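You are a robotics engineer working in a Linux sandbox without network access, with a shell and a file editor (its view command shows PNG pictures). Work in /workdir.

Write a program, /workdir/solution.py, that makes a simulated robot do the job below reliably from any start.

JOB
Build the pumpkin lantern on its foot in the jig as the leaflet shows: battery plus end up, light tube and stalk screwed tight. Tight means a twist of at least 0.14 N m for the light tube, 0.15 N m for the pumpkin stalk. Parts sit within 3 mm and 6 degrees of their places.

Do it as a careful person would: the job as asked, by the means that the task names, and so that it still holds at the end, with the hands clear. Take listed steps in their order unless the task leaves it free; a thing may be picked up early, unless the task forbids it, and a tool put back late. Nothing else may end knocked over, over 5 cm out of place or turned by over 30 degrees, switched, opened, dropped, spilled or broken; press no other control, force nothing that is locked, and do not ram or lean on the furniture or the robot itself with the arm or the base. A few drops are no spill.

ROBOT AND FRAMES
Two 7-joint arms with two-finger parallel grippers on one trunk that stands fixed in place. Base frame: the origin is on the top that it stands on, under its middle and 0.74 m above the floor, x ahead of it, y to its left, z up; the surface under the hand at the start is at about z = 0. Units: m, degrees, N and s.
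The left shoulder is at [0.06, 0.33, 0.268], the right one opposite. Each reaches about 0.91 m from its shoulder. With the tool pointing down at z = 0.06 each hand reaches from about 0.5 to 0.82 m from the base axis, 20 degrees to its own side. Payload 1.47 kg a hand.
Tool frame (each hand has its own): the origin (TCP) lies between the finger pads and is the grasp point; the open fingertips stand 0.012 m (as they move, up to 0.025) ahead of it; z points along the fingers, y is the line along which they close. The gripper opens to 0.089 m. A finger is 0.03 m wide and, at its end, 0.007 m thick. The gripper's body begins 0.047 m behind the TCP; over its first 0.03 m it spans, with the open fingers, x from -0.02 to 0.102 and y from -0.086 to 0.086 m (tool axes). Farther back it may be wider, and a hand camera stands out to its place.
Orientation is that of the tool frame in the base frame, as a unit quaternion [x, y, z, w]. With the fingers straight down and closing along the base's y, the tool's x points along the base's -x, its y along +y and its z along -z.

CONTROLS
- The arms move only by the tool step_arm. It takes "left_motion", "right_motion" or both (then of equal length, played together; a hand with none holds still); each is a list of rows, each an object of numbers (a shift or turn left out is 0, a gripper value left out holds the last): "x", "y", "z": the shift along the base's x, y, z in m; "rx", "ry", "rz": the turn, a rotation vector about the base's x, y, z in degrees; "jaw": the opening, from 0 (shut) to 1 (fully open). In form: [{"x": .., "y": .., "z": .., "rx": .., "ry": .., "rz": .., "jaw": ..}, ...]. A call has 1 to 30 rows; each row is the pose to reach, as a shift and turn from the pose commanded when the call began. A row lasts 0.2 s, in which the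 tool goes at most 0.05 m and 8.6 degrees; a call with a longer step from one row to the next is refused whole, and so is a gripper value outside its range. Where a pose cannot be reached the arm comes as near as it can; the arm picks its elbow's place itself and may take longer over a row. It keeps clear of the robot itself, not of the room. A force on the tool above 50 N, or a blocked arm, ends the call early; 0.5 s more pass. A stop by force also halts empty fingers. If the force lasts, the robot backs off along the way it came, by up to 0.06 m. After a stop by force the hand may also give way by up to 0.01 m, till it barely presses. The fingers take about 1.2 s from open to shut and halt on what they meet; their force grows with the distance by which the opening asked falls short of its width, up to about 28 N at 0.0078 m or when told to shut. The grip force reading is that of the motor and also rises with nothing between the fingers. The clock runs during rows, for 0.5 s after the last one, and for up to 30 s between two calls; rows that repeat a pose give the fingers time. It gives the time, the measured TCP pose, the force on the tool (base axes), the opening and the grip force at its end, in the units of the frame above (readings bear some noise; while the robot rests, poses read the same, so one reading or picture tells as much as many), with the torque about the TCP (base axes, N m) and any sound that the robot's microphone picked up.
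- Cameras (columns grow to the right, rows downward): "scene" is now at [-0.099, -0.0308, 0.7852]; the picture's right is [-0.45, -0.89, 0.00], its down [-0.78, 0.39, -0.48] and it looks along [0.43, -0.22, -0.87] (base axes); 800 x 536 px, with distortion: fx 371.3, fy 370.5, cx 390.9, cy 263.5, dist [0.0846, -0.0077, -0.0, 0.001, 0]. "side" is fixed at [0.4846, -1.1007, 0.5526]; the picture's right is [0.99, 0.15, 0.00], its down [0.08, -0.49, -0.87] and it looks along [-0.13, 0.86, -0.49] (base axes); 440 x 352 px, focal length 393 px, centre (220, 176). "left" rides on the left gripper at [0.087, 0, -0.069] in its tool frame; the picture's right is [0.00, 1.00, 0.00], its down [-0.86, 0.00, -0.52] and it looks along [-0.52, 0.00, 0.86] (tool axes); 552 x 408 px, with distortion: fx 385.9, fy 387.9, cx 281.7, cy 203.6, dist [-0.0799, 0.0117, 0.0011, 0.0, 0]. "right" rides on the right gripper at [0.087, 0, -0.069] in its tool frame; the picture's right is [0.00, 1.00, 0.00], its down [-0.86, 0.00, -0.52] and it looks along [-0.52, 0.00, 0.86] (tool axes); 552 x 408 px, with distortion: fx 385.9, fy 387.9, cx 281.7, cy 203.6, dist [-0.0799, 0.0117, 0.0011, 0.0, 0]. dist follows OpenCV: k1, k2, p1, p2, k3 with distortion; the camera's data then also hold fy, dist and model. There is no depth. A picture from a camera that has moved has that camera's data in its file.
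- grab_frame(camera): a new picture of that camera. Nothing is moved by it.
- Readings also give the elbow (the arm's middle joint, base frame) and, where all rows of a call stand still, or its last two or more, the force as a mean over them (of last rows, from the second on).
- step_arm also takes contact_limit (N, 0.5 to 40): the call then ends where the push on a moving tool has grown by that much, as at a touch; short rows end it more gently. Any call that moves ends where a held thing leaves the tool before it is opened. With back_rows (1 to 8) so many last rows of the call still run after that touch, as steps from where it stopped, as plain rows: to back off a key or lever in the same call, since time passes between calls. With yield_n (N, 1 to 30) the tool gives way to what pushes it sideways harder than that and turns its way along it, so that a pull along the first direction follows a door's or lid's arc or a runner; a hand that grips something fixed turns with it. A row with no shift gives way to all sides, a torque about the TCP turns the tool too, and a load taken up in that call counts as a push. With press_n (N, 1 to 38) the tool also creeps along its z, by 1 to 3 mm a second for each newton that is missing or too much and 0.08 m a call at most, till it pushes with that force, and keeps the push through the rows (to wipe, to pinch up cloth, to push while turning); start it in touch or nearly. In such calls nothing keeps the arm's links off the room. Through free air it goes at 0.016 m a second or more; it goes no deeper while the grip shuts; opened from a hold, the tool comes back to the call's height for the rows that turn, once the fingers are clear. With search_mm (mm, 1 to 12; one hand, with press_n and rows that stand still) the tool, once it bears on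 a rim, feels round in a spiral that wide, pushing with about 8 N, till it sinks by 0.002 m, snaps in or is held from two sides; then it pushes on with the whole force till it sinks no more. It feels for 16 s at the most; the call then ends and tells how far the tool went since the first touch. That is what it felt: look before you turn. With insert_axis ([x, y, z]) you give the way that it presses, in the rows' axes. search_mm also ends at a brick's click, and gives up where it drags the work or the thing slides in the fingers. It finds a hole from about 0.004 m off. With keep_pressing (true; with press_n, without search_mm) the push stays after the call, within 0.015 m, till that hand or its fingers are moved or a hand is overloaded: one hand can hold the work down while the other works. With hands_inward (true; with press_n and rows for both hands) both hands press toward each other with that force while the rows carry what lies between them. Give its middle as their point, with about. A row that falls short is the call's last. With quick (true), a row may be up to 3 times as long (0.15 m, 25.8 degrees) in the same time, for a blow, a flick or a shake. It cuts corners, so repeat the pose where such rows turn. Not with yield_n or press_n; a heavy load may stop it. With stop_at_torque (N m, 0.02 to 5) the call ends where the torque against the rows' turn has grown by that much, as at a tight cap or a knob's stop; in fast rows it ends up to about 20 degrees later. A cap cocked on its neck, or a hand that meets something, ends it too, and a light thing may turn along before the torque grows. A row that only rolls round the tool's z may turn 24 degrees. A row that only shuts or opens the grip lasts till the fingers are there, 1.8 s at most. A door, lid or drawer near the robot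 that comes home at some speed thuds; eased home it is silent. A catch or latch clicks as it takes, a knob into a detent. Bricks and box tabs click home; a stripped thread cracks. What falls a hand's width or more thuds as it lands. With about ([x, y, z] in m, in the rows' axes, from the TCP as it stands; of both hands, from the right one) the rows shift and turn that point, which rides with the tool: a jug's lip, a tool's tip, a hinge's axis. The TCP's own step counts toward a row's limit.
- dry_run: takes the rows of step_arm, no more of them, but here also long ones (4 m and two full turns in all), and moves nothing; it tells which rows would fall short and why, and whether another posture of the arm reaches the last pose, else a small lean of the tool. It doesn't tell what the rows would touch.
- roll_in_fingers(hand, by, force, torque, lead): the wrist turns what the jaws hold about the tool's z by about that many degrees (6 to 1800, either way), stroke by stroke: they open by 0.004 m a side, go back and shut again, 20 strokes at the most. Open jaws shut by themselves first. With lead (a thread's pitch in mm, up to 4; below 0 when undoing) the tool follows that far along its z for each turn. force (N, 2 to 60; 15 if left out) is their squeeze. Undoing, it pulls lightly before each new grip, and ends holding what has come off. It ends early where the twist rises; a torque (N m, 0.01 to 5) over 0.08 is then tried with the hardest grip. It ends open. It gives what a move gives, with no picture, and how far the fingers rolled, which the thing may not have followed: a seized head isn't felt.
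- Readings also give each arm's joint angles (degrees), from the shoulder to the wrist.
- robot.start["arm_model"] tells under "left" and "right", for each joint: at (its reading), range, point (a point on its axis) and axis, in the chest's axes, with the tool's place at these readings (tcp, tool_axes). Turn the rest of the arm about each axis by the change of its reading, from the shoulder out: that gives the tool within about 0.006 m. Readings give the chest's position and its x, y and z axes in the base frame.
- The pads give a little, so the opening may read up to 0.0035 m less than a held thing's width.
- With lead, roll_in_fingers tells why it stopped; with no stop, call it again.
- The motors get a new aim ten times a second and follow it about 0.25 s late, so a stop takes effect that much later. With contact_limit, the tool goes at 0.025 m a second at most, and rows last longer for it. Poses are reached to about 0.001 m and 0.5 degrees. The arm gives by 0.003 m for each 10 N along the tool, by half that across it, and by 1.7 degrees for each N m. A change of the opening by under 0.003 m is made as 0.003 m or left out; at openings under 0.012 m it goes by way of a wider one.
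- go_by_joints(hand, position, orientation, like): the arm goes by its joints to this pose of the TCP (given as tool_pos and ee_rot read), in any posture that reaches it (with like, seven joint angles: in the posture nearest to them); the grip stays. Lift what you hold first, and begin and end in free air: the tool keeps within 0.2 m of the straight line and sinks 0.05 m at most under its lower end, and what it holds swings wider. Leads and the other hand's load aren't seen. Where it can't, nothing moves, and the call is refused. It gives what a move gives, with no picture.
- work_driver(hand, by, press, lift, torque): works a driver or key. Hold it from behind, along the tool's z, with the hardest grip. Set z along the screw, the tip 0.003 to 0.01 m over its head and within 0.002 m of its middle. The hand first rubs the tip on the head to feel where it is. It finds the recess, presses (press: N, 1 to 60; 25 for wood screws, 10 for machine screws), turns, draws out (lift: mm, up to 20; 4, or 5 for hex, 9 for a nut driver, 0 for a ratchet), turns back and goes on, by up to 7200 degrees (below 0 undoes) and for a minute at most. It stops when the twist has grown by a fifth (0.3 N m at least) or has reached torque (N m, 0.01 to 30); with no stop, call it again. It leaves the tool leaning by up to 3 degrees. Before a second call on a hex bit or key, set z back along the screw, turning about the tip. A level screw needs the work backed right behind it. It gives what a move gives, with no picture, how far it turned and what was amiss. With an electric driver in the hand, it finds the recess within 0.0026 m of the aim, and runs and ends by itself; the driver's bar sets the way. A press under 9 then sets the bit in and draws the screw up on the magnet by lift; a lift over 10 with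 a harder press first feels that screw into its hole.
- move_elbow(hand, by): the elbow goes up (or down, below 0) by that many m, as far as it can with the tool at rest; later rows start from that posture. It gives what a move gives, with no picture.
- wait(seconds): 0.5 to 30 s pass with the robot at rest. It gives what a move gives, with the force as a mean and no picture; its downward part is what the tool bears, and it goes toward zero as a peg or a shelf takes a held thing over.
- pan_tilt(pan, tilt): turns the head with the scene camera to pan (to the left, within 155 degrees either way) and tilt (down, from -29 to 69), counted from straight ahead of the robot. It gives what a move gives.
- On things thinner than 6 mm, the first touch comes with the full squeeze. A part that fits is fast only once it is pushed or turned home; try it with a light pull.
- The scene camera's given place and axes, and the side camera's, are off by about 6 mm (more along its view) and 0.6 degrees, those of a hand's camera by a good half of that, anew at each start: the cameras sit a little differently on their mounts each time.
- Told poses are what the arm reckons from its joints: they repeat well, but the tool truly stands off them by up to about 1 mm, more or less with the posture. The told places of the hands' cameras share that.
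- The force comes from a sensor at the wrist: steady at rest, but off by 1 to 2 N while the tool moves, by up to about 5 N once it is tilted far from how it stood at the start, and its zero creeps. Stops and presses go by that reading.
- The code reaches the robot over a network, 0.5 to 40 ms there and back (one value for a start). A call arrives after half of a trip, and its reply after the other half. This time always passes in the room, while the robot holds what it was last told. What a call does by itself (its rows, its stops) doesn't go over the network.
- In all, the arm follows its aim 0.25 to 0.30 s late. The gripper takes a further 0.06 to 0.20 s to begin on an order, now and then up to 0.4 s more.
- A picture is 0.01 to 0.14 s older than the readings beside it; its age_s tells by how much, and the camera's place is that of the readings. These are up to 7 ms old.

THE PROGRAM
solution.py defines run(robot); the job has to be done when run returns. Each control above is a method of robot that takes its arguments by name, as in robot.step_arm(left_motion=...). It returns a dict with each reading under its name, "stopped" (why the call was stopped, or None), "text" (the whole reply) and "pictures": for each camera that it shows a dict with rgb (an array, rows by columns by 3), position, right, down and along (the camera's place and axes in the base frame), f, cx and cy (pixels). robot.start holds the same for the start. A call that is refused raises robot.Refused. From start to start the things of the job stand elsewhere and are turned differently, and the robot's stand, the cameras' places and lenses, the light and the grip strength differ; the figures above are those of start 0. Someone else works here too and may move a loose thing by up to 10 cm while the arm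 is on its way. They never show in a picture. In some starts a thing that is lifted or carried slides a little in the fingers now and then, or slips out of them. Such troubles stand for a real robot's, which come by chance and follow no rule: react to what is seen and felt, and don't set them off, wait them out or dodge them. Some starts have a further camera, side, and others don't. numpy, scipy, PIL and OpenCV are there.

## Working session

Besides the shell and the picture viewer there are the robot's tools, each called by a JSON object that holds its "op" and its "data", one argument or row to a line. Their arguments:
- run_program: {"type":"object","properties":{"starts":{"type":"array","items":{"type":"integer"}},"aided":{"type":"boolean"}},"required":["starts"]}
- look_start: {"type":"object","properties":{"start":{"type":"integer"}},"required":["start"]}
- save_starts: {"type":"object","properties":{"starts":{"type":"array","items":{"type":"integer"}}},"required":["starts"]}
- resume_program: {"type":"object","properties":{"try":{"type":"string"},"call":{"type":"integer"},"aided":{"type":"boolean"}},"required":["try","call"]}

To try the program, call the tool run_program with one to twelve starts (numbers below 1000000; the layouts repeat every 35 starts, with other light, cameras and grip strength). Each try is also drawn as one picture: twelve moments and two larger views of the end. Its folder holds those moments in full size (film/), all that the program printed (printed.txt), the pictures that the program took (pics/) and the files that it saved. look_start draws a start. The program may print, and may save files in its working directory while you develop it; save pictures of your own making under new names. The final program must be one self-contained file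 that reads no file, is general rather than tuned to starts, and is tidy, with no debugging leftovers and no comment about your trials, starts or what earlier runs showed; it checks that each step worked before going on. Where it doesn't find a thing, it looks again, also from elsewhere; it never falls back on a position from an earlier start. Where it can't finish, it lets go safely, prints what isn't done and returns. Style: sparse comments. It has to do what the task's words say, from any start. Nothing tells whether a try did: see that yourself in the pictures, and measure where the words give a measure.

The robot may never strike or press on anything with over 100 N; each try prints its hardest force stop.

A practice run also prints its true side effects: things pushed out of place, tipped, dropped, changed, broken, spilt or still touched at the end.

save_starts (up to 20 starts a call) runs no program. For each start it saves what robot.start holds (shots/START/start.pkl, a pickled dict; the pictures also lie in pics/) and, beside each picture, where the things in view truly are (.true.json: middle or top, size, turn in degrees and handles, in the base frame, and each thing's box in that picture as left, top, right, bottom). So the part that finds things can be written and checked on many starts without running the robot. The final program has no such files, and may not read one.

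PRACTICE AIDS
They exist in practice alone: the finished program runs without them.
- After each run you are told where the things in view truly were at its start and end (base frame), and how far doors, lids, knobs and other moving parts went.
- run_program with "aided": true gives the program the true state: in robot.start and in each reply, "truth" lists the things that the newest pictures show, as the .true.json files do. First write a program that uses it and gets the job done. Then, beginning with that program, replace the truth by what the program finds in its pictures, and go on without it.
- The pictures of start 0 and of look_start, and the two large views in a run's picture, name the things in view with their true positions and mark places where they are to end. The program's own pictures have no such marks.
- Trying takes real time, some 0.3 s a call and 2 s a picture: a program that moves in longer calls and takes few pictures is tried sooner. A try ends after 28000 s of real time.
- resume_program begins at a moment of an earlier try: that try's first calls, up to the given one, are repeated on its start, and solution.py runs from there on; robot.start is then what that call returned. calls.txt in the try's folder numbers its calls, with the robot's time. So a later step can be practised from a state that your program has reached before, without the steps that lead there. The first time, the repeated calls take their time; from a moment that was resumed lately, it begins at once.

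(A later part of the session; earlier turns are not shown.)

```bash
cd /workdir/dev; cat e_parts.py f_rig.py
```

```text
from d_see import *
#<<<


# ---------------------------------------------------------------- the parts

def lathe(profile, n=24, flutes=0.0):
    a = np.linspace(0, 2 * np.pi, n, endpoint=False)
    ring = np.column_stack([np.cos(a), np.sin(a), 0 * a]) * (1 + flutes * np.cos(7 * a))[:, None]
    return np.array([r * ring + z * EZ for z, r in profile]) / 1000


def lobe_lofts():
    """The origin lies midway between the tabs, z runs along them and x points to the belly."""
    table = np.array([[0, 25.6, 8.2, 9.4, 30.0], [0.35, 23.2, 8.5, 8.8, 28.0], [0.62, 18.5, 7.6, 8.7, 23.9],
                      [0.84, 11.6, 7.6, 6.5, 18.8], [1, 1.1, 4.7, 6.4, 11.6]])
    table = np.vstack([table[:0:-1] * [-1, 1, 1, 1, 1], table])
    u = np.linspace(-1, 1, 19)
    u = (u + np.sin(u * np.pi / 2)) / 2
    middle, outer, inner, half = CubicSpline(table[:, 0], table[:, 1:])(u).T[..., None]
    a = np.linspace(0, 2 * np.pi, 20, endpoint=False)
    x = middle + np.where(np.cos(a) > 0, outer, inner) * np.cos(a)
    body = np.stack([x, half * np.sin(a), 42.6 * u[:, None] + 0 * x], -1)
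    tab = np.array([[[i * (4.0 - cut), j * (6.0 - cut), z] for i, j in ((1, -1), (1, 1), (-1, 1), (-1, -1))]
                    for z, cut in ((42.6, 0), (53.8, 0), (56, 1.5))])
    return [body / 1000, tab / 1000, tab[::-1] * [1, 1, -1] / 1000]


def leaf_lofts():
    side = np.array([[10, 3.1], [12.5, 8], [16.2, 12.3], [22.5, 15.8], [28.7, 16.2], [35, 13.8], [43.3, 8.1], [51.7, 0.2]])
    rim = np.vstack([side * [1, -1], side[::-1]])
    return [lathe([(0, 11), (8, 11)]), np.array([np.column_stack([rim, np.full(len(rim), z)]) for z in (0, 2)]) / 1000]


class Kind:
    """Shape and colours of a part. Paint lists (up to this z, colour); downs are its ways of resting."""

    def __init__(self, name, lofts, paint, mark, tint, downs, symmetry, count=1, least=0.45):
        self.name, self.shape, self.paint, self.symmetry, self.count = name, Shape(lofts), paint, symmetry, count
        self.mark, self.tint, self.least = mark, np.array(tint, np.float32), least
        self.points, self.normals = self.shape.surface(0.004)
        self.hull = self.points[spread(self.points, 0.013)]
        self.centre = self.points.mean(0)
        self.radius = np.linalg.norm(self.points - self.centre, axis=1).max()
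        self.probes = spread(self.points, self.radius / 7)
        self.rests = []
        for down in downs:
            R = axes(-np.array(down, float), EY).T
            self.rests.append(frame(-(R @ self.centre) * [1, 1, 0] - (self.shape.vertices @ R[2]).min() * EZ, R))

    def outline(self, pic, T):
        """The outer contour and the near side of the line between two colours."""
        points, normal = self.shape.outline(pic, T)
        if len(self.paint) > 1:
            z = next(top for top, name in self.paint if name)
            out = np.array([heading(a) for a in range(0, 360, 10)])
            out = out[out @ unit(apply(inv(T), pic.pose[:3, 3]) - z * EZ) > 0.25]
            ring = out * self.shape.vertices[0, 0] + z * EZ
            if len(ring):
                px, across = edge_normals(pic, T, ring, np.cross(EZ, out))
                across *= np.sign(((pic.project(apply(T, ring + 1e-3 * EZ)) - px) * across).sum(1))[:, None]
                points, normal = np.vstack([points, ring[pic.inside(px, 4)]]), np.vstack([normal, across[pic.inside(px, 4)]])
        return points, normal

    def colours(self, points):
        """For each colour, which of these points have it."""
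        band = np.searchsorted([top for top, _ in self.paint], points[:, 2])
        return [(name, band == k) for k, (_, name) in enumerate(self.paint) if name]


BATTERY = Kind("battery", [lathe([(0, 7), (33.5, 7), (48.8, 7), (48.9, 2.7), (50.5, 2.7)])],
               [(0.0005, None), (0.0335, "blue"), (0.0475, "gold"), (1, None)], ("blue", 0.002), (0.7, 0, -0.7), [-EZ, EX, EZ], 0, least=0.35)
TUBE = Kind("light tube", [lathe([(0, 16.5), (16, 16.5), (16.1, 16), (97.5, 16), (99.5, 14), (99.6, 3.9), (133, 3.9)])],
            [(0.016, "black"), (0.1, "cream"), (1, None)], ("cream", 0.008), (0, 0, 0), [EX, -EZ], 0)
LOBE = Kind("lobe", lobe_lofts(), [(1, "orange")], ("orange", 0.008), (1, -1.3, 0), [(1, 0, 0.19), (-0.6, 0.8, 0), -EX], 360, 6)
CROWN = Kind("crown", [lathe([(0, 43.6), (8, 43.6), (14.4, 38.6), (14.5, 13), (24.4, 13)], 40)],
             [(1, "green")], ("green", 0.012), (-0.6, 1.2, -0.6), [-EZ, (0.36, 0, 1)], 0)
LEAF = Kind("leaf", leaf_lofts(), [(1, "lime")], ("lime", 0.005), (0, 1, -1.3), [-EZ, EZ], 360)
STALK = Kind("stalk", [lathe([(0, 13.5), (3, 13.5), (8, 12.2), (16, 11.25), (24, 11), (32, 11.4)], 28, 0.065)],
             [(1, "brown")], ("brown", 0.006), (1, 0, -1), [-EZ, (1, 0, 0.07), EZ], 360 / 7, least=0.6)
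KINDS = (LOBE, CROWN, LEAF, TUBE, STALK, BATTERY)


class Thing:
    """A part at a pose, which is in the tool frame while a hand holds it."""

    def __init__(self, kind, pose, quality=0.0):
        self.kind, self.pose, self.quality = kind, pose, quality
        self.shown, self.placed, self.grasp, self.misses = 0.0, False, None, 0

    def centre(self):
        return apply(self.pose, self.kind.centre)


def soft(pic, name):
    if ("soft", name) not in pic.cache:
        pic.cache["soft", name] = cv2.GaussianBlur(colour(pic, name), (0, 0), 1.0)
    return pic.cache["soft", name]


def contrast(pic, kind):
    """The picture with one more channel in which this kind stands out."""
    if kind not in pic.cache:
        f = light(pic)
        pic.cache[kind] = np.dstack([f ** 0.6, 3 * (f @ kind.tint) / (f.sum(2) + 0.25)])
    return pic.cache[kind]


def agreement(kind, pics, poses):
    """For many poses: the share of the near side that is in view, and the share of that in the right colour."""
    poses = np.asarray(poses)
    points, normals = kind.points[kind.probes], kind.normals[kind.probes]
    right, seen, near = np.zeros((3, len(poses)))
    for pic in pics:
        T = (inv(pic.pose) @ poses).transpose(0, 2, 1)
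        local = points @ T[:, :3, :3] + T[:, 3:, :3]
        px = pic.lens(local)
        facing = np.clip(-3 * ((normals @ T[:, :3, :3]) * unit(local)).sum(2), 0, 1)
        clear = pic.inside(px) & (sample(pic.depth, px) > np.linalg.norm(local, axis=2)) & (local[..., 2] > 0.02)
        for name, which in kind.colours(points):
            weight = facing[:, which] / np.sqrt(which.sum())
            right += (weight * clear[:, which] * sample(soft(pic, name), px[:, which])).sum(1)
            seen += (weight * clear[:, which]).sum(1)
            near += weight.sum(1)
    return seen / (near + 1e-6), right / (seen + 1e-6)


def likeness(kind, pics, poses):
    seen, right = agreement(kind, pics, poses)
    return seen * right + 0.6 * (1 - seen)


def moved(T, about, d):
    """The pose after a small motion d that is given in the frame about."""
    return about @ twist(d) @ inv(about) @ T


def shaken(kind, pics, T, about, sigma, rng, rounds=4):
    """The pose near T whose colours agree best, by a narrowing random search."""
    mean, sigma = np.zeros(6), np.asarray(sigma, float)
    width = sigma
    for _ in range(rounds):
        d = mean + rng.normal(size=(250, 6)) * width
        steps = np.tile(np.eye(4), (len(d), 1, 1))
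        steps[:, :3, :3], steps[:, :3, 3] = Rotation.from_rotvec(d[:, 3:]).as_matrix(), d[:, :3]
        score = likeness(kind, pics, about @ steps @ inv(about) @ T) - 0.003 * ((d / sigma) ** 2).sum(1)
        best = d[np.argsort(-score)[:20]]
        mean, width = best.mean(0), best.std(0) + 0.05 * sigma
    return moved(T, about, mean)


def fit(kind, pics, T, about, sigma, reaches=(8, 5, 3, 2, 1.5)):
    """Lays the outline on the pictures' edges; sigma is the freedom in the frame about. Gives a Thing.

    The pose is that of the first picture's hand; the other hand may see it a little shifted."""
    total, start, sigma = np.zeros(9), T, np.r_[sigma, [0.001] * 3]

    def poses(d):
        pose = moved(start, about, d[:6])
        return {pic: pose if pic.hand == pics[0].hand else shifted(pose, d[6:]) for pic in pics}

    for reach in reaches:
        seen, count = [], 0
        for pic, T in poses(total).items():
            points, normal = kind.outline(pic, T)
            if not len(points):
                continue
            px = pic.project(apply(T, points))
            clear = sample(pic.depth, px + normal) > np.linalg.norm(apply(T, points) - pic.pose[:3, 3], axis=1) + 0.002
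            offset, strength = find_edges(contrast(pic, kind), px, normal, reach)
            good = strength > 0.04
            for name, which in kind.colours(points):
                if len(kind.paint) == 1:
                    rough, fall = find_edges(soft(pic, name), px[which], normal[which], reach + 1.5)
                    good[which] &= fall > 0.15
                    offset[which] = rough if reach > 3 else offset[which]
            count += clear.sum()
            seen.append((pic, *[v[good & clear] for v in (points, normal, px + offset[:, None] * normal)]))
        if sum(len(s[1]) for s in seen) < 8:
            return Thing(kind, start)

        def residuals(x):
            pose = poses(total + x)
            return np.concatenate([((pic.project(apply(pose[pic], points)) - at) * normal).sum(1) for pic, points, normal, at in seen])

        x, left, _ = solve(residuals, sigma, total, max(0.4, reach / 3))
        total = total + x
    T = moved(start, about, total[:6])
    shown, right = agreement(kind, pics, [T])
    thing = Thing(kind, T, np.exp(-(left / 1.2) ** 2).sum() / count * min(1, right[0] / 0.8))
    thing.shown = shown[0]
    return thing


def freedom(kind, T, views):
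    """How far a resting part may differ from the pose T, in the base's axes."""
    spin = 0.3 if kind.symmetry or abs(T[2, 2]) < 0.9 else 1e-4
    lean = (0.12 if views > 1 else 0.03) if kind is LOBE else 0.01 if abs(T[2, 2]) < 0.9 else 0.002
    return np.array([0.01, 0.01, 0.008 if views > 1 else 0.002, lean, lean, spin])


def refit(kind, pics, T, **options):
    return fit(kind, pics, T, frame(apply(T, kind.centre)), freedom(kind, T, len(pics)), **options)


def locate(kind, pics, pixel, rng):
    """The resting pose that best explains the patch at this pixel of the first picture."""
    ticks = np.linspace(-0.45, 0.45, 5) * kind.radius
    shifts = np.stack(np.meshgrid(ticks, ticks, [0]), -1).reshape(-1, 3)
    guesses = []
    for order, rest in enumerate(kind.rests):
        period = kind.symmetry if abs(rest[2, 2]) > 0.99 else 360
        for lift in (0, 0.018) if len(pics) > 1 or kind is LOBE else (0,):
            spot = pics[0].on_plane([pixel], apply(rest, kind.centre)[2] + lift)[0]
            poses = np.array([[flat(*spot[:2], yaw, lift) @ rest] * len(shifts) for yaw in np.arange(0, period + 0.1, 15)])
            poses[..., :3, 3] += shifts
            poses = poses.reshape(-1, 4, 4)
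            odds = (0.04 * order + 3 * lift) * (3 if len(pics) == 1 else 1)
            score = likeness(kind, pics, poses) - odds / 3
            best = poses[score.argmax()]
            guesses.append((score.max(), odds, best))
            long = 0 if kind is LEAF else 2
            opposed = poses[:, :3, long] @ best[:3, long] < -0.7
            if opposed.any():
                guesses.append((score[opposed].max(), odds, poses[opposed][score[opposed].argmax()]))
    guesses.sort(key=lambda g: -g[0])
    found = [(-1, Thing(kind, guesses[0][2]))]
    for score, odds, T in guesses[:6]:
        if score > max(0.5, guesses[0][0] - 0.15) and found[-1][0] < 0.88:
            about, sigma = frame(apply(T, kind.centre)), freedom(kind, T, len(pics))
            T = shaken(kind, pics, T, about, np.minimum(sigma, [kind.radius / 8] * 3 + [0.12] * 3), rng, 3)
            thing = refit(kind, pics, T)
            found.append((thing.quality - odds, thing))
    return max(found, key=lambda f: f[0])[1]
from e_parts import *
#<<<


# ---------------------------------------------------------------- the robot

class Trouble(Exception):
    """A step did not work."""


class Rig:
    """Moves the arms clear of the room and takes pictures."""

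    def __init__(self, robot):
        self.robot, self.state = robot, dict(robot.start)
        chest = np.array(self.state["chest position"])
        self.arms = {h: Arm(self.state["arm_model"][h], chest) for h in HANDS}
        self.camera = {h: inv(self.tool(h)) @ Picture(self.state["pictures"][h]).told for h in HANDS}
        self.mount = {h: np.eye(4) for h in HANDS}
        self.tones = {}
        self.solids = {"mast": mast_points()}
        self.walls = [(EX, -0.3)]
        self.things, self.held = [], {h: None for h in HANDS}
        self.floor = 0.15
        self.rng = np.random.default_rng(0)

    def call(self, name, **arguments):
        reply = getattr(self.robot, name)(**arguments)
        self.state.update(reply)
        NOW[0] = self.state["t"]  # DBG
        if reply["stopped"] and "contact_limit" not in arguments: log("stopped", name, reply["stopped"])  # DBG
        if "sound" in reply["text"]: log("sound", [l for l in reply["text"].split("\n") if "sound" in l])  # DBG
        for hand, thing in self.held.items():
            if thing and self.width(hand) < thing.grasp.width / 2:
                self.held[hand] = None
                raise Trouble(f"the {thing.kind.name} slipped out of the {hand} hand")
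        return reply

    def attempt(self, step, *arguments):
        """Runs one step and tells whether it worked."""
        try:
            step(*arguments)
            return True
        except Exception as why:
            print(f"{step.__name__}: {why}")
            self.snapshot(step, why)  # DBG
            return False

    def tool(self, hand):
        return frame(self.state[hand + "_tool_pos"], Rotation.from_quat(self.state[hand + "_ee_rot"]).as_matrix())

    def joints(self, hand):
        return np.radians(self.state[hand + "_joint angles"])

    def width(self, hand):
        return self.state[hand + "_grip_width"]

    def force(self, hand):
        return np.array(self.state[hand + "_ft_force"])

    def balls(self, q, hand):
        arm = self.arms[hand]
        return np.column_stack([arm.spheres(arm.links(q[None]))[0], arm.radii])

    def develop(self, data, camera):
        pic = Picture(data)
        if camera in HANDS:
            pic.hand, pic.tool, pic.pose = camera, pic.told @ inv(self.camera[camera]), pic.told @ self.mount[camera]
        globe = unit(box_points([-1, -1, -1], [1, 1, 1], 0.7))
        for hand in HANDS:
            boxes = hand_boxes(self.width(hand))
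            block_boxes(pic, self.tool(hand), boxes[:6] if hand == camera else boxes)
            for *centre, radius in self.balls(self.joints(hand), hand):
                block(pic, centre + 1.1 * radius * globe)
        mast = self.solids["mast"]
        for lo, hi in ((0, 0.08), (0.08, 0.116), (0.116, 0.3), (0.25, 0.6)):
            block(pic, mast[(mast[:, 2] > lo) & (mast[:, 2] < hi)])
        tone = table_tone(pic)
        tones = self.tones.setdefault(camera, [])
        if tone is not None:
            tones.append(tone)
        usual = np.median(tones, 0) if tones else np.full(3, 125.0)
        pic.tone = usual / usual[1] * (usual if tone is None else tone)[1]
        return pic

    def picture(self, camera):
        for _ in range(3 * (camera in HANDS)):
            before = self.tool(camera)
            self.call("wait", seconds=0.5)
            if gap(before, self.tool(camera))[0] < 0.0025:
                break
        reply = self.robot.grab_frame(camera=camera)
        self.truth = reply.get("truth")  # DBG
        return self.develop(reply["pictures"][camera], camera)

    def space(self, hand, width=None, load="held", skip=(), other=None, **margins):
        """The obstacles for one arm; other is a planned (joints, tool pose, opening) of the second arm."""
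        second = OTHER[hand]
        q, tool, opening = other or (self.joints(second), self.tool(second), self.width(second))
        points = [apply(tool, hand_points(opening))] + [p for name, p in self.solids.items() if name not in skip]
        points += [apply(t.pose, t.kind.points) for t in self.things if t not in skip]
        theirs, mine = self.held[second], self.held[hand]
        if theirs and "held" not in skip:
            points.append(apply(tool @ theirs.pose, theirs.kind.points))
        if isinstance(load, str):
            load = apply(mine.pose, mine.kind.hull) if mine else None
        margins.setdefault("floor", self.floor)
        return Space(self.arms[hand], np.vstack(points), self.balls(q, second), self.walls,
                     self.width(hand) if width is None else width, load, **margins)

    def ranked(self, hand, goals, space, costs=0.0):
        """Clear postures for these tool poses, best first, as (cost, index of the goal, joints)."""
        goals = np.asarray(goals)
        costs = np.zeros(len(goals)) + costs
        free = np.flatnonzero(space.hand_slack(goals) >= 0)
        if not len(free):
            return []
        arm = self.arms[hand]
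        q, index = arm.postures(goals[free])
        if not len(q):
            return []
        index, slack = free[index], space.slack(q)
        cost = costs[index] + arm.strain(q) + 0.25 * np.abs(q - self.joints(hand)).max(1)
        return [(cost[k], index[k], q[k]) for k in np.argsort(cost) if slack[k] >= 0]

    def travel(self, hand, goal, q, space=None):
        """Goes by a planned way to this pose and posture; False if there is none."""
        space = space or self.space(hand)
        for attempt in range(3):
            path = space.route(self.joints(hand), q, self.rng, plain=not attempt)
            if path is None:
                return False
            if self.follow(hand, path, goal):
                return True
        return False

    def follow(self, hand, path, goal):
        """Goes through these postures, halving each stretch that bends too much or is refused."""
        while path:
            here = self.joints(hand)
            tools = self.arms[hand].tool(np.linspace(here, path[0], 11))
            points, T = tools[:, :3, 3], tools[-1] if len(path) > 1 else goal
            if (np.linalg.norm(points - np.linspace(points[0], points[-1], 11), axis=1).max() > 0.12
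                    or min(points[0, 2], points[-1, 2]) - points[:, 2].min() > 0.03):
                path.insert(0, (here + path[0]) / 2)
                continue
            try:
                reply = self.call("go_by_joints", hand=hand, position=T[:3, 3].tolist(), like=np.degrees(path[0]).tolist(),
                                  orientation=Rotation.from_matrix(T[:3, :3]).as_quat().tolist())
            except self.robot.Refused:
                log("refused", hand, np.degrees(here).round(), np.degrees(path[0]).round())  # DBG
                if np.abs(path[0] - here).max() < 0.25:
                    return False
                path.insert(0, (here + path[0]) / 2)
                continue
            if np.abs(self.joints(hand) - path[0]).max() > 0.5: log("posture", np.degrees(self.joints(hand)).round(), np.degrees(path[0]).round())  # DBG
            if reply["stopped"]:
                raise Trouble(f"the {hand} arm stopped on its way: {reply['stopped']}")
            path.pop(0)
        return True

    def go(self, hand, goals, costs=0.0, space=None):
        """Goes to the best of these poses that can be reached; gives its index or None."""
        space = space or self.space(hand)
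        for _, index, q in self.ranked(hand, goals, space, costs)[:4]:
            if self.travel(hand, goals[index], q, space):
                return index
        return None

    def line(self, hand, goal, step=0.02, **options):
        """Moves the tool straight to a pose."""
        here = self.tool(hand)
        distance, degrees = gap(here, goal)
        n = int(np.clip(np.ceil(max(distance / step, degrees / 6)), 1, 30))
        whole = np.r_[goal[:3, 3] - here[:3, 3], np.degrees(rotvec(goal[:3, :3] @ here[:3, :3].T))]
        rows = [dict(zip(("x", "y", "z", "rx", "ry", "rz"), (whole * (k + 1) / n).tolist())) for k in range(n)]
        return self.call("step_arm", **{hand + "_motion": rows}, **options)

    def jaw(self, hand, width):
        self.call("step_arm", **{hand + "_motion": [{"jaw": float(np.clip(width / OPEN, 0, 1))}]})
        return self.width(hand)

    def view_pose(self, hand, target, distance, azimuth, slant):
        """The tool pose from which the camera looks at a point along this azimuth, so many degrees off the plumb."""
        R = turn(np.cross(EZ, heading(azimuth)), -slant) @ axes(-EZ, np.cross(EZ, heading(azimuth)))
        return frame(target - distance * R[:, 2], R) @ inv(self.camera[hand])
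```

```bash
cd /workdir/dev; cat g_scene.py i_job.py
```

```text
from f_rig import *
#<<<


# ---------------------------------------------------------------- knowing the table

class Scene(Rig):
    """Finds the leaflet, the foot and the parts, and keeps track of them."""

    def __init__(self, robot):
        super().__init__(robot)
        self.leaflet, self.foot = None, {}
        self.cells = np.stack(np.meshgrid(np.arange(-0.1, 0.85, 0.004), np.arange(-0.7, 0.7, 0.004), [0.018]), -1)[:, :, 0]
        self.votes = np.zeros(self.cells.shape[:2])

    def set_leaflet(self, pose):
        self.leaflet = flat(*pose)
        self.solids["leaflet"] = apply(self.leaflet, leaflet_points())
        front = -self.leaflet[:3, 1]
        self.walls = [(EX, -0.3), (front, front @ self.leaflet[:3, 3] - 0.1)]

    def park(self, hand):
        side = np.sign(self.arms[hand].shoulder[1])
        spots = [(0.27, 0.42, 0.0), (0.2, 0.55, 0.4), (0.33, 0.3, 0.8), (0.1, 0.62, 1.2), (0.25, 0.2, 2.0)]
        goals = [frame((x, side * y, 0.3), axes(-EZ, heading(a))) for x, y, _ in spots for a in range(0, 360, 45)]
        here = self.tool(hand)
        if here[2, 3] > 0.28 and side * here[1, 3] > 0.4 and here[0, 3] < 0.3:
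            return True
        return self.go(hand, goals, np.repeat([cost for *_, cost in spots], 8)) is not None

    def view(self, hand, target, choices):
        """A picture from the best (distance, azimuth, slant, cost) that can be reached, or None."""
        goals = [self.view_pose(hand, target, *c[:3]) for c in choices]
        if self.go(hand, goals, [c[3] for c in choices]) is None:
            return None
        return self.picture(hand)

    def settle(self):
        """Finds the leaflet and the foot, and sets each hand's camera right on the foot."""
        pic = self.develop(self.state["pictures"]["scene"], "scene")
        pose, contrast = find_leaflet(pic)
        for pan, tilt in ((0, 45), (35, 50), (-35, 50)):
            if contrast < 0.05:
                self.call("pan_tilt", pan=pan, tilt=tilt)
                pic = self.picture("scene")
                pose, contrast = find_leaflet(pic)
        if contrast < 0.04:
            raise Trouble("the leaflet was not found")
        self.set_leaflet(pose)
        spot = apply(self.leaflet, (0, -0.3, 0))
        foot, score = find_foot(pic, spot, 0.16)
        spot = foot[:3, 3] if score > 0.15 else spot
        for hand in self.by_distance(spot):
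            self.park(OTHER[hand])
            spot = self.calibrate(hand, spot)
        ahead = bearing(self.leaflet[:3, 1])
        pic = self.view(hand, apply(self.leaflet, (0, -0.03, 0.11)),
                        [(d, ahead + a, s, abs(a) / 30 + abs(s - 50) / 20) for d in (0.42, 0.48)
                         for a in (-30, -15, 0, 15, 30) for s in (35, 50, 60)])
        if pic:
            better, contrast = find_leaflet(pic, pose)
            self.set_leaflet(better if contrast > 0.04 else pose)

    def by_distance(self, spot):
        return sorted(HANDS, key=lambda h: np.linalg.norm(self.tool(h)[:2, 3] - spot[:2]))

    def foot_views(self, hand, spot, ways):
        """Pictures of the foot from about these (azimuth off the arm's line, slant)."""
        out = bearing(spot - self.arms[hand].shoulder)
        pics = [self.view(hand, spot, [(d, out + azimuth + a, slant + s, abs(a) / 20 - s / 10 + 10 * d)
                                       for d in (0.23, 0.27, 0.31, 0.35) for a in (-40, -20, 0, 20, 40) for s in (0, -12)])
                for azimuth, slant in ways]
        return [pic for pic in pics if pic]

    def calibrate(self, hand, spot):
        out = bearing(spot - self.arms[hand].shoulder)
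        for distance in (0.24, 0.32, 0.42):
            pic = self.view(hand, spot, [(distance, out + a, s, abs(a) / 90) for a in range(-90, 91, 30) for s in (10, 25)])
            foot, score = find_foot(pic, spot, distance / 2) if pic else (None, 0)
            if score > 0.15:
                break
        else:
            raise Trouble("the foot was not found")
        pics = [pic] + self.foot_views(hand, foot[:3, 3], ((0, 45), (-90, 30), (180, 20), (90, 30)))
        foot, mount, share = fit_foot(pics, foot, self.mount[hand], (12, 10, 8, 6, 4, 2.5, 1.5, 1.5))
        log("cal", hand, len(pics), round(share, 2), mount[:3, 3] * 1000, np.degrees(rotvec(mount[:3, :3])), foot[:3, 3] * 1000, bearing(foot[:3, 0]))  # DBG
        if share < 0.4:
            raise Trouble("the foot could not be measured")
        foot = foot @ flat(0, 0, 60 * np.round(wrap(bearing(self.leaflet[:3, 0]) - bearing(foot[:3, 0])) / 60))
        self.foot[hand], self.mount[hand], self.lens = foot, mount, pic
        self.solids["foot"] = apply(foot, np.vstack([
            lathe([(20, r) for r in range(5, 66, 6)], 60).reshape(-1, 3), lathe([(10, 63), (32, 11)], 60).reshape(-1, 3)]))
        self.observe([pic])
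        return foot[:3, 3]

    def remeasure_foot(self):
        """The foot has some play in the jig."""
        for hand in self.by_distance(self.foot["left"][:3, 3]):
            self.park(OTHER[hand])
            pics = self.foot_views(hand, self.foot[hand][:3, 3], ((-90, 25), (90, 25)))
            for pic in pics:
                self.screen(pic)
            foot, _, share = fit_foot(pics, self.foot[hand])
            log("foot", hand, len(pics), round(share, 2), (inv(self.foot[hand]) @ foot)[:3, 3] * 1000, bearing((inv(self.foot[hand]) @ foot)[:3, 0]))  # DBG
            if share > 0.6:
                self.foot[hand] = foot

    def screen(self, pic, but=None):
        """Enters the leaflet, the assembled parts and those in the hands in a picture's depth, once."""
        if pic.cache.setdefault("screened", False):
            return
        pic.cache["screened"] = True
        block(pic, self.solids["leaflet"])
        poses = [(t, t.pose) for t in self.things if t.placed] + [(t, self.tool(h) @ t.pose) for h, t in self.held.items() if t]
        for thing, T in poses:
            if thing is not but:
                alike = but is not None and but.kind is thing.kind
                block(pic, pic.pose[None, :3, 3] if alike else apply(T, thing.kind.centre[None]), thing.kind.shape.mask(pic, T))

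    def on_table(self, points):
        x, y, _ = apply(inv(self.leaflet), points).T
        return (abs(x) < 0.72) & (y > -0.76) & (y < 0.16)

    def observe(self, pics):
        """Brings the list of loose parts up to date with these pictures."""
        for pic in pics:
            self.screen(pic)
        taken = [np.zeros_like(pic.hidden) for pic in pics]

        def claim(thing):
            for pic, mask in zip(pics, taken):
                mask |= grown(thing.kind.shape.mask(pic, thing.pose), 7)

        for thing in [t for t in self.things if not t.placed]:
            if agreement(thing.kind, pics, [thing.pose])[0][0] > 0.45:
                better = refit(thing.kind, pics, thing.pose)
                if better.quality < 0.86:
                    other = locate(thing.kind, pics, pics[0].project(thing.centre()), self.rng)
                    better = max(better, other, key=lambda t: t.quality)
                if better.quality > thing.kind.least and np.linalg.norm(better.centre() - thing.centre()) < 0.025:
                    if len(pics) > 1 or better.quality * better.shown > 0.9 * thing.quality * thing.shown:
                        thing.pose, thing.quality, thing.shown = better.pose, better.quality, better.shown
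                elif agreement(thing.kind, pics, [thing.pose])[1][0] < 0.5 or len(pics) > 1 and thing.quality < 0.6:
                    close = np.linalg.norm(pics[0].pose[:3, 3] - thing.centre()) < 0.37
                    if close or thing.quality < 0.6:
                        self.things.remove(thing)
                        continue
                    thing.quality -= 0.2
            claim(thing)
        for kind in KINDS:
            if sum(t.kind is kind and t.placed for t in self.things) < kind.count:
                for k, pic in enumerate(pics):
                    self.discover(kind, pics[k:] + pics[:k], taken[k], claim)
        self.things.sort(key=lambda t: -t.placed - t.quality * t.shown)
        self.things = [t for i, t in enumerate(self.things) if t.placed or not any(
            u.kind is t.kind and np.linalg.norm(u.centre() - t.centre()) < 0.02 for u in self.things[:i])]
        for pic, mask in zip(pics, taken):
            self.map_wood(pic, mask)

    def discover(self, kind, pics, taken, claim):
        pic = pics[0]
        name, depth = kind.mark
        patches = (colour(pic, name) > 0) & (pic.hidden == 0)
        for _ in range(10):
            free = closed(patches & (taken == 0), 3)
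            _, labels, stats, _ = cv2.connectedComponentsWithStats(free)
            inner = cv2.distanceTransform(free, cv2.DIST_L2, 3)
            pixel = np.array(cv2.minMaxLoc(cv2.GaussianBlur(inner, (0, 0), 2))[3])
            spot = pic.on_plane([pixel], 0.015)
            scale = pic.focal[0] / np.linalg.norm(spot - pic.pose[:3, 3])
            if inner.max() < 2:
                return
            patch = labels == labels[pixel[1], pixel[0]]
            area = stats[labels[pixel[1], pixel[0]], cv2.CC_STAT_AREA] / (kind.radius * scale) ** 2
            if self.on_table(spot)[0] and inner.max() > depth * scale and 0.08 < area < 7 * kind.count:
                thing = locate(kind, pics, pixel, self.rng)
                mask = kind.shape.mask(pic, thing.pose)
                spill = (colour(pic, name) * ((pic.hidden | taken) == 0))[grown(mask, 17) > grown(mask, 7)].mean()
                if thing.quality > kind.least and thing.shown > (0.4 if kind is LOBE else 0.6) and (kind is LOBE or spill < 0.12):
                    self.things.append(thing)
                    claim(thing)
                    if taken[pixel[1], pixel[0]]:
                        continue
            y, x = np.ogrid[:pic.size[1], :pic.size[0]]
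            patches &= ~(patch & ((np.hypot(x - pixel[0], y - pixel[1]) < 0.7 * kind.radius * scale) | (area > 7 * kind.count)))

    def map_wood(self, pic, taken):
        """Racks and holders: the places that look wooden from all sides."""
        px = pic.project(self.cells)
        clear = pic.inside(px, 2) & (sample(pic.hidden | taken, px) == 0)
        wood = cv2.morphologyEx(colour(pic, "wood"), cv2.MORPH_OPEN, np.ones((3, 3), np.uint8))
        wood = sample(closed(wood, 11), px) > 0
        self.votes += clear * np.where(wood, 1, -2)
        tops = self.cells[self.votes > 0]
        self.solids["wood"] = np.vstack([tops, tops * [1, 1, 0.5]])

    def survey(self, found, rounds=2):
        """Looks over the table, each time where least was seen, until found() is true."""
        cells = apply(self.leaflet, [(x, y, 0.01) for x in np.arange(-0.6, 0.61, 0.04) for y in np.arange(-0.66, 0.05, 0.04)
                                     if abs(x) > 0.22 or y < -0.1])
        cells = cells[(cells[:, 0] > -0.1) & (np.linalg.norm(cells, axis=1) > 0.06)]
        targets = cells[spread(cells, 0.11)]
        for k in range(rounds):
            need = np.exp(-(np.linalg.norm(cells - self.foot["left"][:3, 3], axis=1) / 0.6) ** 4)
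            for hand in sorted(HANDS, key=lambda h: abs(self.tool(h)[1, 3])):
                if found():
                    return True
                self.park(OTHER[hand])
                shoulder = self.arms[hand].shoulder
                goals = np.array([self.view_pose(hand, t, 0.42 - 0.04 * k, bearing(t - shoulder) + a, s)
                                  for t in targets if t[1] * shoulder[1] > -0.04 for a in range(0, 360, 60)
                                  for s in ((5, 22), (25, 40))[k % 2]])
                local = [apply(inv(T @ self.camera[hand]), cells) for T in goals]
                shown = np.array([self.lens.inside(self.lens.lens(p) + [0, 25], 55) * np.minimum(1, 0.5 / abs(p[:, 2])) ** 2
                                  for p in local]) * np.where(cells[:, 1] * shoulder[1] > -0.02, 1, 0.25)
                for _ in range(6):
                    gain = shown @ need
                    best = [i for i in np.argsort(-gain)[:90] if gain[i] > 14]
                    chosen = self.go(hand, goals[best], -6 * np.log(gain[best])) if best and not found() else None
                    if chosen is None:
                        break
                    pic = self.picture(hand)
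                    self.observe([pic])
                    px = pic.project(cells)
                    need *= 1 - pic.inside(px, 30) * np.where(sample(pic.hidden, px) > 0, 0.3, 0.95)
        return found()
from h_hands import *
#<<<


# ---------------------------------------------------------------- the lantern

ORDER = (BATTERY, TUBE, LOBE, CROWN, LEAF, STALK)
# The height of each part's origin over the foot's underside where it meets a rim, and where it sits.
MEETS = {BATTERY: 0.032, TUBE: 0.032, LOBE: 0.074, CROWN: 0.152, LEAF: 0.152, STALK: 0.152}
SITS = {BATTERY: 0.004, TUBE: 0.0185, LOBE: 0.06, CROWN: 0.107, LEAF: 0.1313, STALK: 0.1393}
# Pitch and length of each thread in mm, and the twist to tighten it with in N m.
THREADS = {TUBE: (2.0, 6.0, 0.21), STALK: (1.25, 7.1, 0.22)}


class Job(Hands):
    """Puts the parts on the foot in the leaflet's order."""

    def placed(self, kind):
        return [t for t in self.things if t.kind is kind and t.placed]

    def due(self):
        return [kind for kind in ORDER if len(self.placed(kind)) < kind.count]

    def places(self, hand):
        """The poses in which the part in this hand may sit."""
        thing = self.held[hand]
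        foot = self.foot[hand] @ flat(0, 0, 0, SITS[thing.kind])
        if thing.kind is not LOBE:
            return [foot @ flat(0, 0, a) for a in range(0, 360, 360 if thing.kind is LEAF else 30)]
        slots = [foot @ flat(0, 0, a) @ frame(SLOT_RADIUS * EX, turn(EX, 180 * (thing.pose[2, 2] > 0))) for a in range(0, 360, 60)]
        return [T for T in slots if all(gap(T, t.pose)[0] > 0.015 for t in self.placed(LOBE))]

    def hover(self, hand):
        """Carries the part to free air over a place for it, and gives that place."""
        thing = self.held[hand]
        self.park(OTHER[hand])
        near = self.space(hand, self.width(hand) + 0.006, None, ("foot", "wood"), margin=-0.001, floor=0.01)
        places = self.places(hand)
        for _, i, q in self.ranked(hand, np.array(places) @ inv(thing.pose), near)[:30]:
            out = self.way_out(hand, places[i] @ inv(thing.pose), q, near, self.space(hand), [EZ])
            if out and self.travel(hand, *out):
                return places[i]
        raise Trouble(f"the {thing.kind.name} cannot be brought to its place")

    def bring(self, hand):
        """Lowers the part to just over its place, and gives that place."""
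        thing = self.held[hand]
        kind, place, assumed = thing.kind, self.hover(hand), thing.pose
        self.examine(hand)
        if not serves(thing):
            raise Trouble(f"the {kind.name} has slid in the {hand} hand")
        if gap(assumed, thing.pose)[0] > 0.006:
            place = self.hover(hand)
        held = self.tool(hand) @ thing.pose
        if kind not in (LOBE, LEAF):
            place = place @ flat(0, 0, bearing(place[:3, :3].T @ held[:3, 0]))
        goal = place @ inv(thing.pose)
        self.line(hand, shifted(goal, (held[2, 3] - place[2, 3]) * EZ))
        if self.line(hand, shifted(goal, (MEETS[kind] - SITS[kind] + 0.006) * EZ), 0.005, contact_limit=5)["stopped"]:
            self.say(hand, "early", place)  # DBG
            raise Trouble(f"the {kind.name} met something above its place")
        return place

    def insert(self, hand, place):
        """Lowers the part till it sits or meets its thread, and feels for the way where it bears on a rim."""
        kind = self.held[hand].kind
        goal = shifted(place @ inv(self.held[hand].pose), THREADS.get(kind, (0, 0))[1] / 1000 * EZ)
        rim = MEETS[kind] - SITS[kind]
        for k in range(9 if kind is LOBE else 4):
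            if k > 1 and kind is LOBE and self.tool(hand)[2, 3] - goal[2, 3] > rim / 2:
                aside = 0.001 * np.sqrt(k - 1) * heading(137.5 * k)
                self.line(hand, shifted(goal, aside + (rim + 0.002) * EZ), 0.003)
            elif k % 2 and kind is not LOBE:
                self.call("step_arm", **{hand + "_motion": [{"z": 0}] * 5}, press_n=8, search_mm=3 + k, insert_axis=[0, 0, -1])
                self.say(hand, "felt", place)  # DBG
            deep = frame([*self.tool(hand)[:2, 3], goal[2, 3] - 0.008], goal[:3, :3])
            reply = self.line(hand, deep, 0.004, contact_limit=10 if kind is LOBE and k < 2 else 7)
            self.say(hand, "down", place)  # DBG
            short = self.tool(hand)[2, 3] - goal[2, 3]
            if not reply["stopped"] and self.force(hand)[2] < 3:
                raise Trouble(f"the {kind.name} met nothing at its place")
            if short < 0.003 or kind is TUBE and k == 1 and short < rim:
                return
        raise Trouble(f"the {kind.name} does not go into its place")

    def say(self, hand, what, place=None):  # DBG
        base = self.foot[hand] if place is None else place  # DBG
        p = (inv(base) @ self.tool(hand) @ (self.held[hand].pose if self.held[hand] else np.eye(4)))[:3, 3]  # DBG
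        extra = [l[:110] for l in self.state["text"].split("\n") if not l.startswith(("left", "right", "chest", "head", "t:", "stopped", "truth"))]  # DBG
        log(what, hand, p * 1000, "F", self.force(hand), "M", np.array(self.state[hand + "_moment"]), self.width(hand), bool(self.state["stopped"]), extra)  # DBG

    def roll(self, hand, kind, degrees):
        """Turns a threaded part by up to so many degrees, below 0 to undo it; gives why it stopped before."""
        pitch, _, torque = THREADS[kind]
        sense = 1 if degrees > 0 else -1
        for done in range(0, abs(degrees), 1440):
            reply = self.call("roll_in_fingers", hand=hand, by=sense * min(1440, abs(degrees) - done), force=20,
                              torque=torque if sense > 0 else 2 * torque, lead=sense * pitch)
            self.say(hand, "roll")  # DBG
            if reply["stopped"]:
                return reply["stopped"]
        return ""

    def feel_top(self, hand, top):
        """By how much the shut fingertips find the top of the lantern higher than this point."""
        R = self.tool(hand)[:3, :3]
        goal = frame(top + finger_reach(0) * EZ, axes(-EZ, R[:, 0]))
        self.line(hand, shifted(self.tool(hand), (goal[2, 3] + 0.016 - self.tool(hand)[2, 3]) * EZ), 0.015)
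        self.jaw(hand, 0)
        self.line(hand, shifted(goal, -0.005 * EZ), 0.004, contact_limit=3)
        return self.tool(hand)[2, 3] - goal[2, 3]

    def screw(self, hand, place):
        """Screws the part tight and feels that it is down; else takes it off again."""
        thing = self.held[hand]
        kind, here = thing.kind, self.tool(hand)
        pitch, length, _ = THREADS[kind]
        degrees = 360 * int(length / pitch + 3)
        start = here @ thing.pose
        coaxial = frame([*start[:2, 3], start[2, 3] + thing.grasp.pose[2, 3]], axes(-EZ, here[:3, 0]))
        self.held[hand] = None
        if gap(here, coaxial)[0] > 0.002 or gap(here, coaxial)[1] > 2:
            log("recentre", gap(here, coaxial))  # DBG
            self.jaw(hand, thing.grasp.width + 0.008)
            self.line(hand, coaxial, 0.002)
        thing.pose, thing.placed = place, True
        self.things.append(thing)
        tight = "rose to the torque" in self.roll(hand, kind, degrees)
        grip = self.tool(hand)
        self.jaw(hand, thing.grasp.width + 0.012)
        proud = self.feel_top(hand, apply(place, kind.shape.vertices[:, 2].max() * EZ))
        log("proud", proud * 1000, tight)  # DBG
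        self.line(hand, shifted(self.tool(hand), 0.01 * EZ))
        if tight and abs(proud) < 0.0025:
            return
        self.jaw(hand, thing.grasp.width + 0.012)
        self.line(hand, grip, 0.005, contact_limit=6)
        self.roll(hand, kind, -degrees)
        self.things.remove(thing)
        self.grip(hand, thing.grasp.width)
        thing.pose, thing.placed, self.held[hand] = inv(self.tool(hand)) @ start, False, thing
        raise Trouble(f"the {kind.name} did not screw down")

    def review(self, hand):
        """Looks at the lantern, and strikes off the parts that do not show in their places."""
        parts = [t for t in self.things if t.placed]
        top = apply(self.foot[hand], 0.6 * max(SITS[t.kind] for t in parts) * EZ)
        tree = {t: cKDTree(np.vstack([apply(u.pose, u.kind.points) for u in parts if u is not t] + [self.solids["foot"]])) for t in parts}
        out, doubtful = bearing(top - self.arms[hand].shoulder), [t for t in parts if t.kind not in THREADS]
        for azimuth in (0, 120, 240):
            pic = self.view(hand, top, [(d, out + azimuth + a, s, abs(a) / 60 + abs(s - 20) / 20 + 5 * d)
                                        for d in (0.26, 0.32) for a in range(-180, 180, 30) for s in (12, 20, 30)])
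            if pic is None:
                break
            shares = {t: self.showing(pic, t, tree[t]) for t in doubtful}
            log("review", [(t.kind.name, round(float(s), 2)) for t, s in shares.items()])  # DBG
            doubtful = [t for t in doubtful if shares[t] < 0.6]
            if not doubtful:
                return
        if pic:
            self.things = [t for t in self.things if t not in doubtful]
            raise Trouble("not in its place: " + ", ".join(t.kind.name for t in doubtful))

    @staticmethod
    def showing(pic, thing, others):
        """The share of a part's visible surface that has its colour; 1 if it is covered."""
        kind = thing.kind
        points, normals = apply(thing.pose, kind.points), kind.normals @ thing.pose[:3, :3].T
        toward, px = unit(pic.pose[:3, 3] - points), pic.project(points)
        sight = points + np.arange(0.002, 0.12, 0.003)[:, None, None] * toward
        clear = (((normals * toward).sum(1) > 0.25) & (others.query(sight, distance_upper_bound=0.005)[0].min(0) > 0.0035)
                 & pic.inside(px) & (sample(pic.hidden, px) == 0))
        right = np.concatenate([sample(soft(pic, name), px)[which & clear] for name, which in kind.colours(kind.points)])
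        return right.mean() if len(right) > 8 else 1.0

    def add(self, kind):
        hand = self.fetch(kind)
        place = self.bring(hand)
        self.insert(hand, place)
        if kind in THREADS:
            self.screw(hand, place)
        else:
            thing = self.let_go(hand, 0.006)
            thing.pose, thing.placed = place, True
        self.withdraw(hand, self.placed(kind), back=False)
        if kind is TUBE:
            self.remeasure_foot()
        elif kind not in self.due():
            self.review(hand)

    def recover(self):
        """Brings both hands back into free air."""
        for hand in sorted(HANDS, key=lambda h: self.held[h] is not None):
            if not self.held[hand] and self.width(hand) > 0.002 and self.state[hand + "_gripper_force"] > 5:
                self.jaw(hand, self.width(hand) + 0.012)
            if self.held[hand]:
                self.held[hand].misses += 1
            self.withdraw(hand, back=not self.held[hand])

    def prepare(self):
        self.settle()
        self.survey(lambda: all(sum(t.quality > k.least + 0.15 for t in self.loose(k)) >= k.count for k in KINDS), 1)
        self.floor = 0.075

    def build(self):
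        failures = 0 if any(self.attempt(self.prepare) for _ in range(3)) else np.inf
        while self.due() and failures < 7:
            left = sum(not t.placed for t in self.things)  # DBG
            log("=== add", self.due()[0].name, left)  # DBG
            if self.attempt(self.add, self.due()[0]):
                failures = 0
            else:
                failures += 1
                self.attempt(self.recover)
        for hand in HANDS:
            if self.held[hand]:
                self.attempt(self.put_down, hand)
            self.attempt(self.park, hand)
        print("Not done: " + ", ".join(k.name for k in self.due()) if self.due() else "The lantern is built.")


def run(robot):
    Job(robot).build()
```

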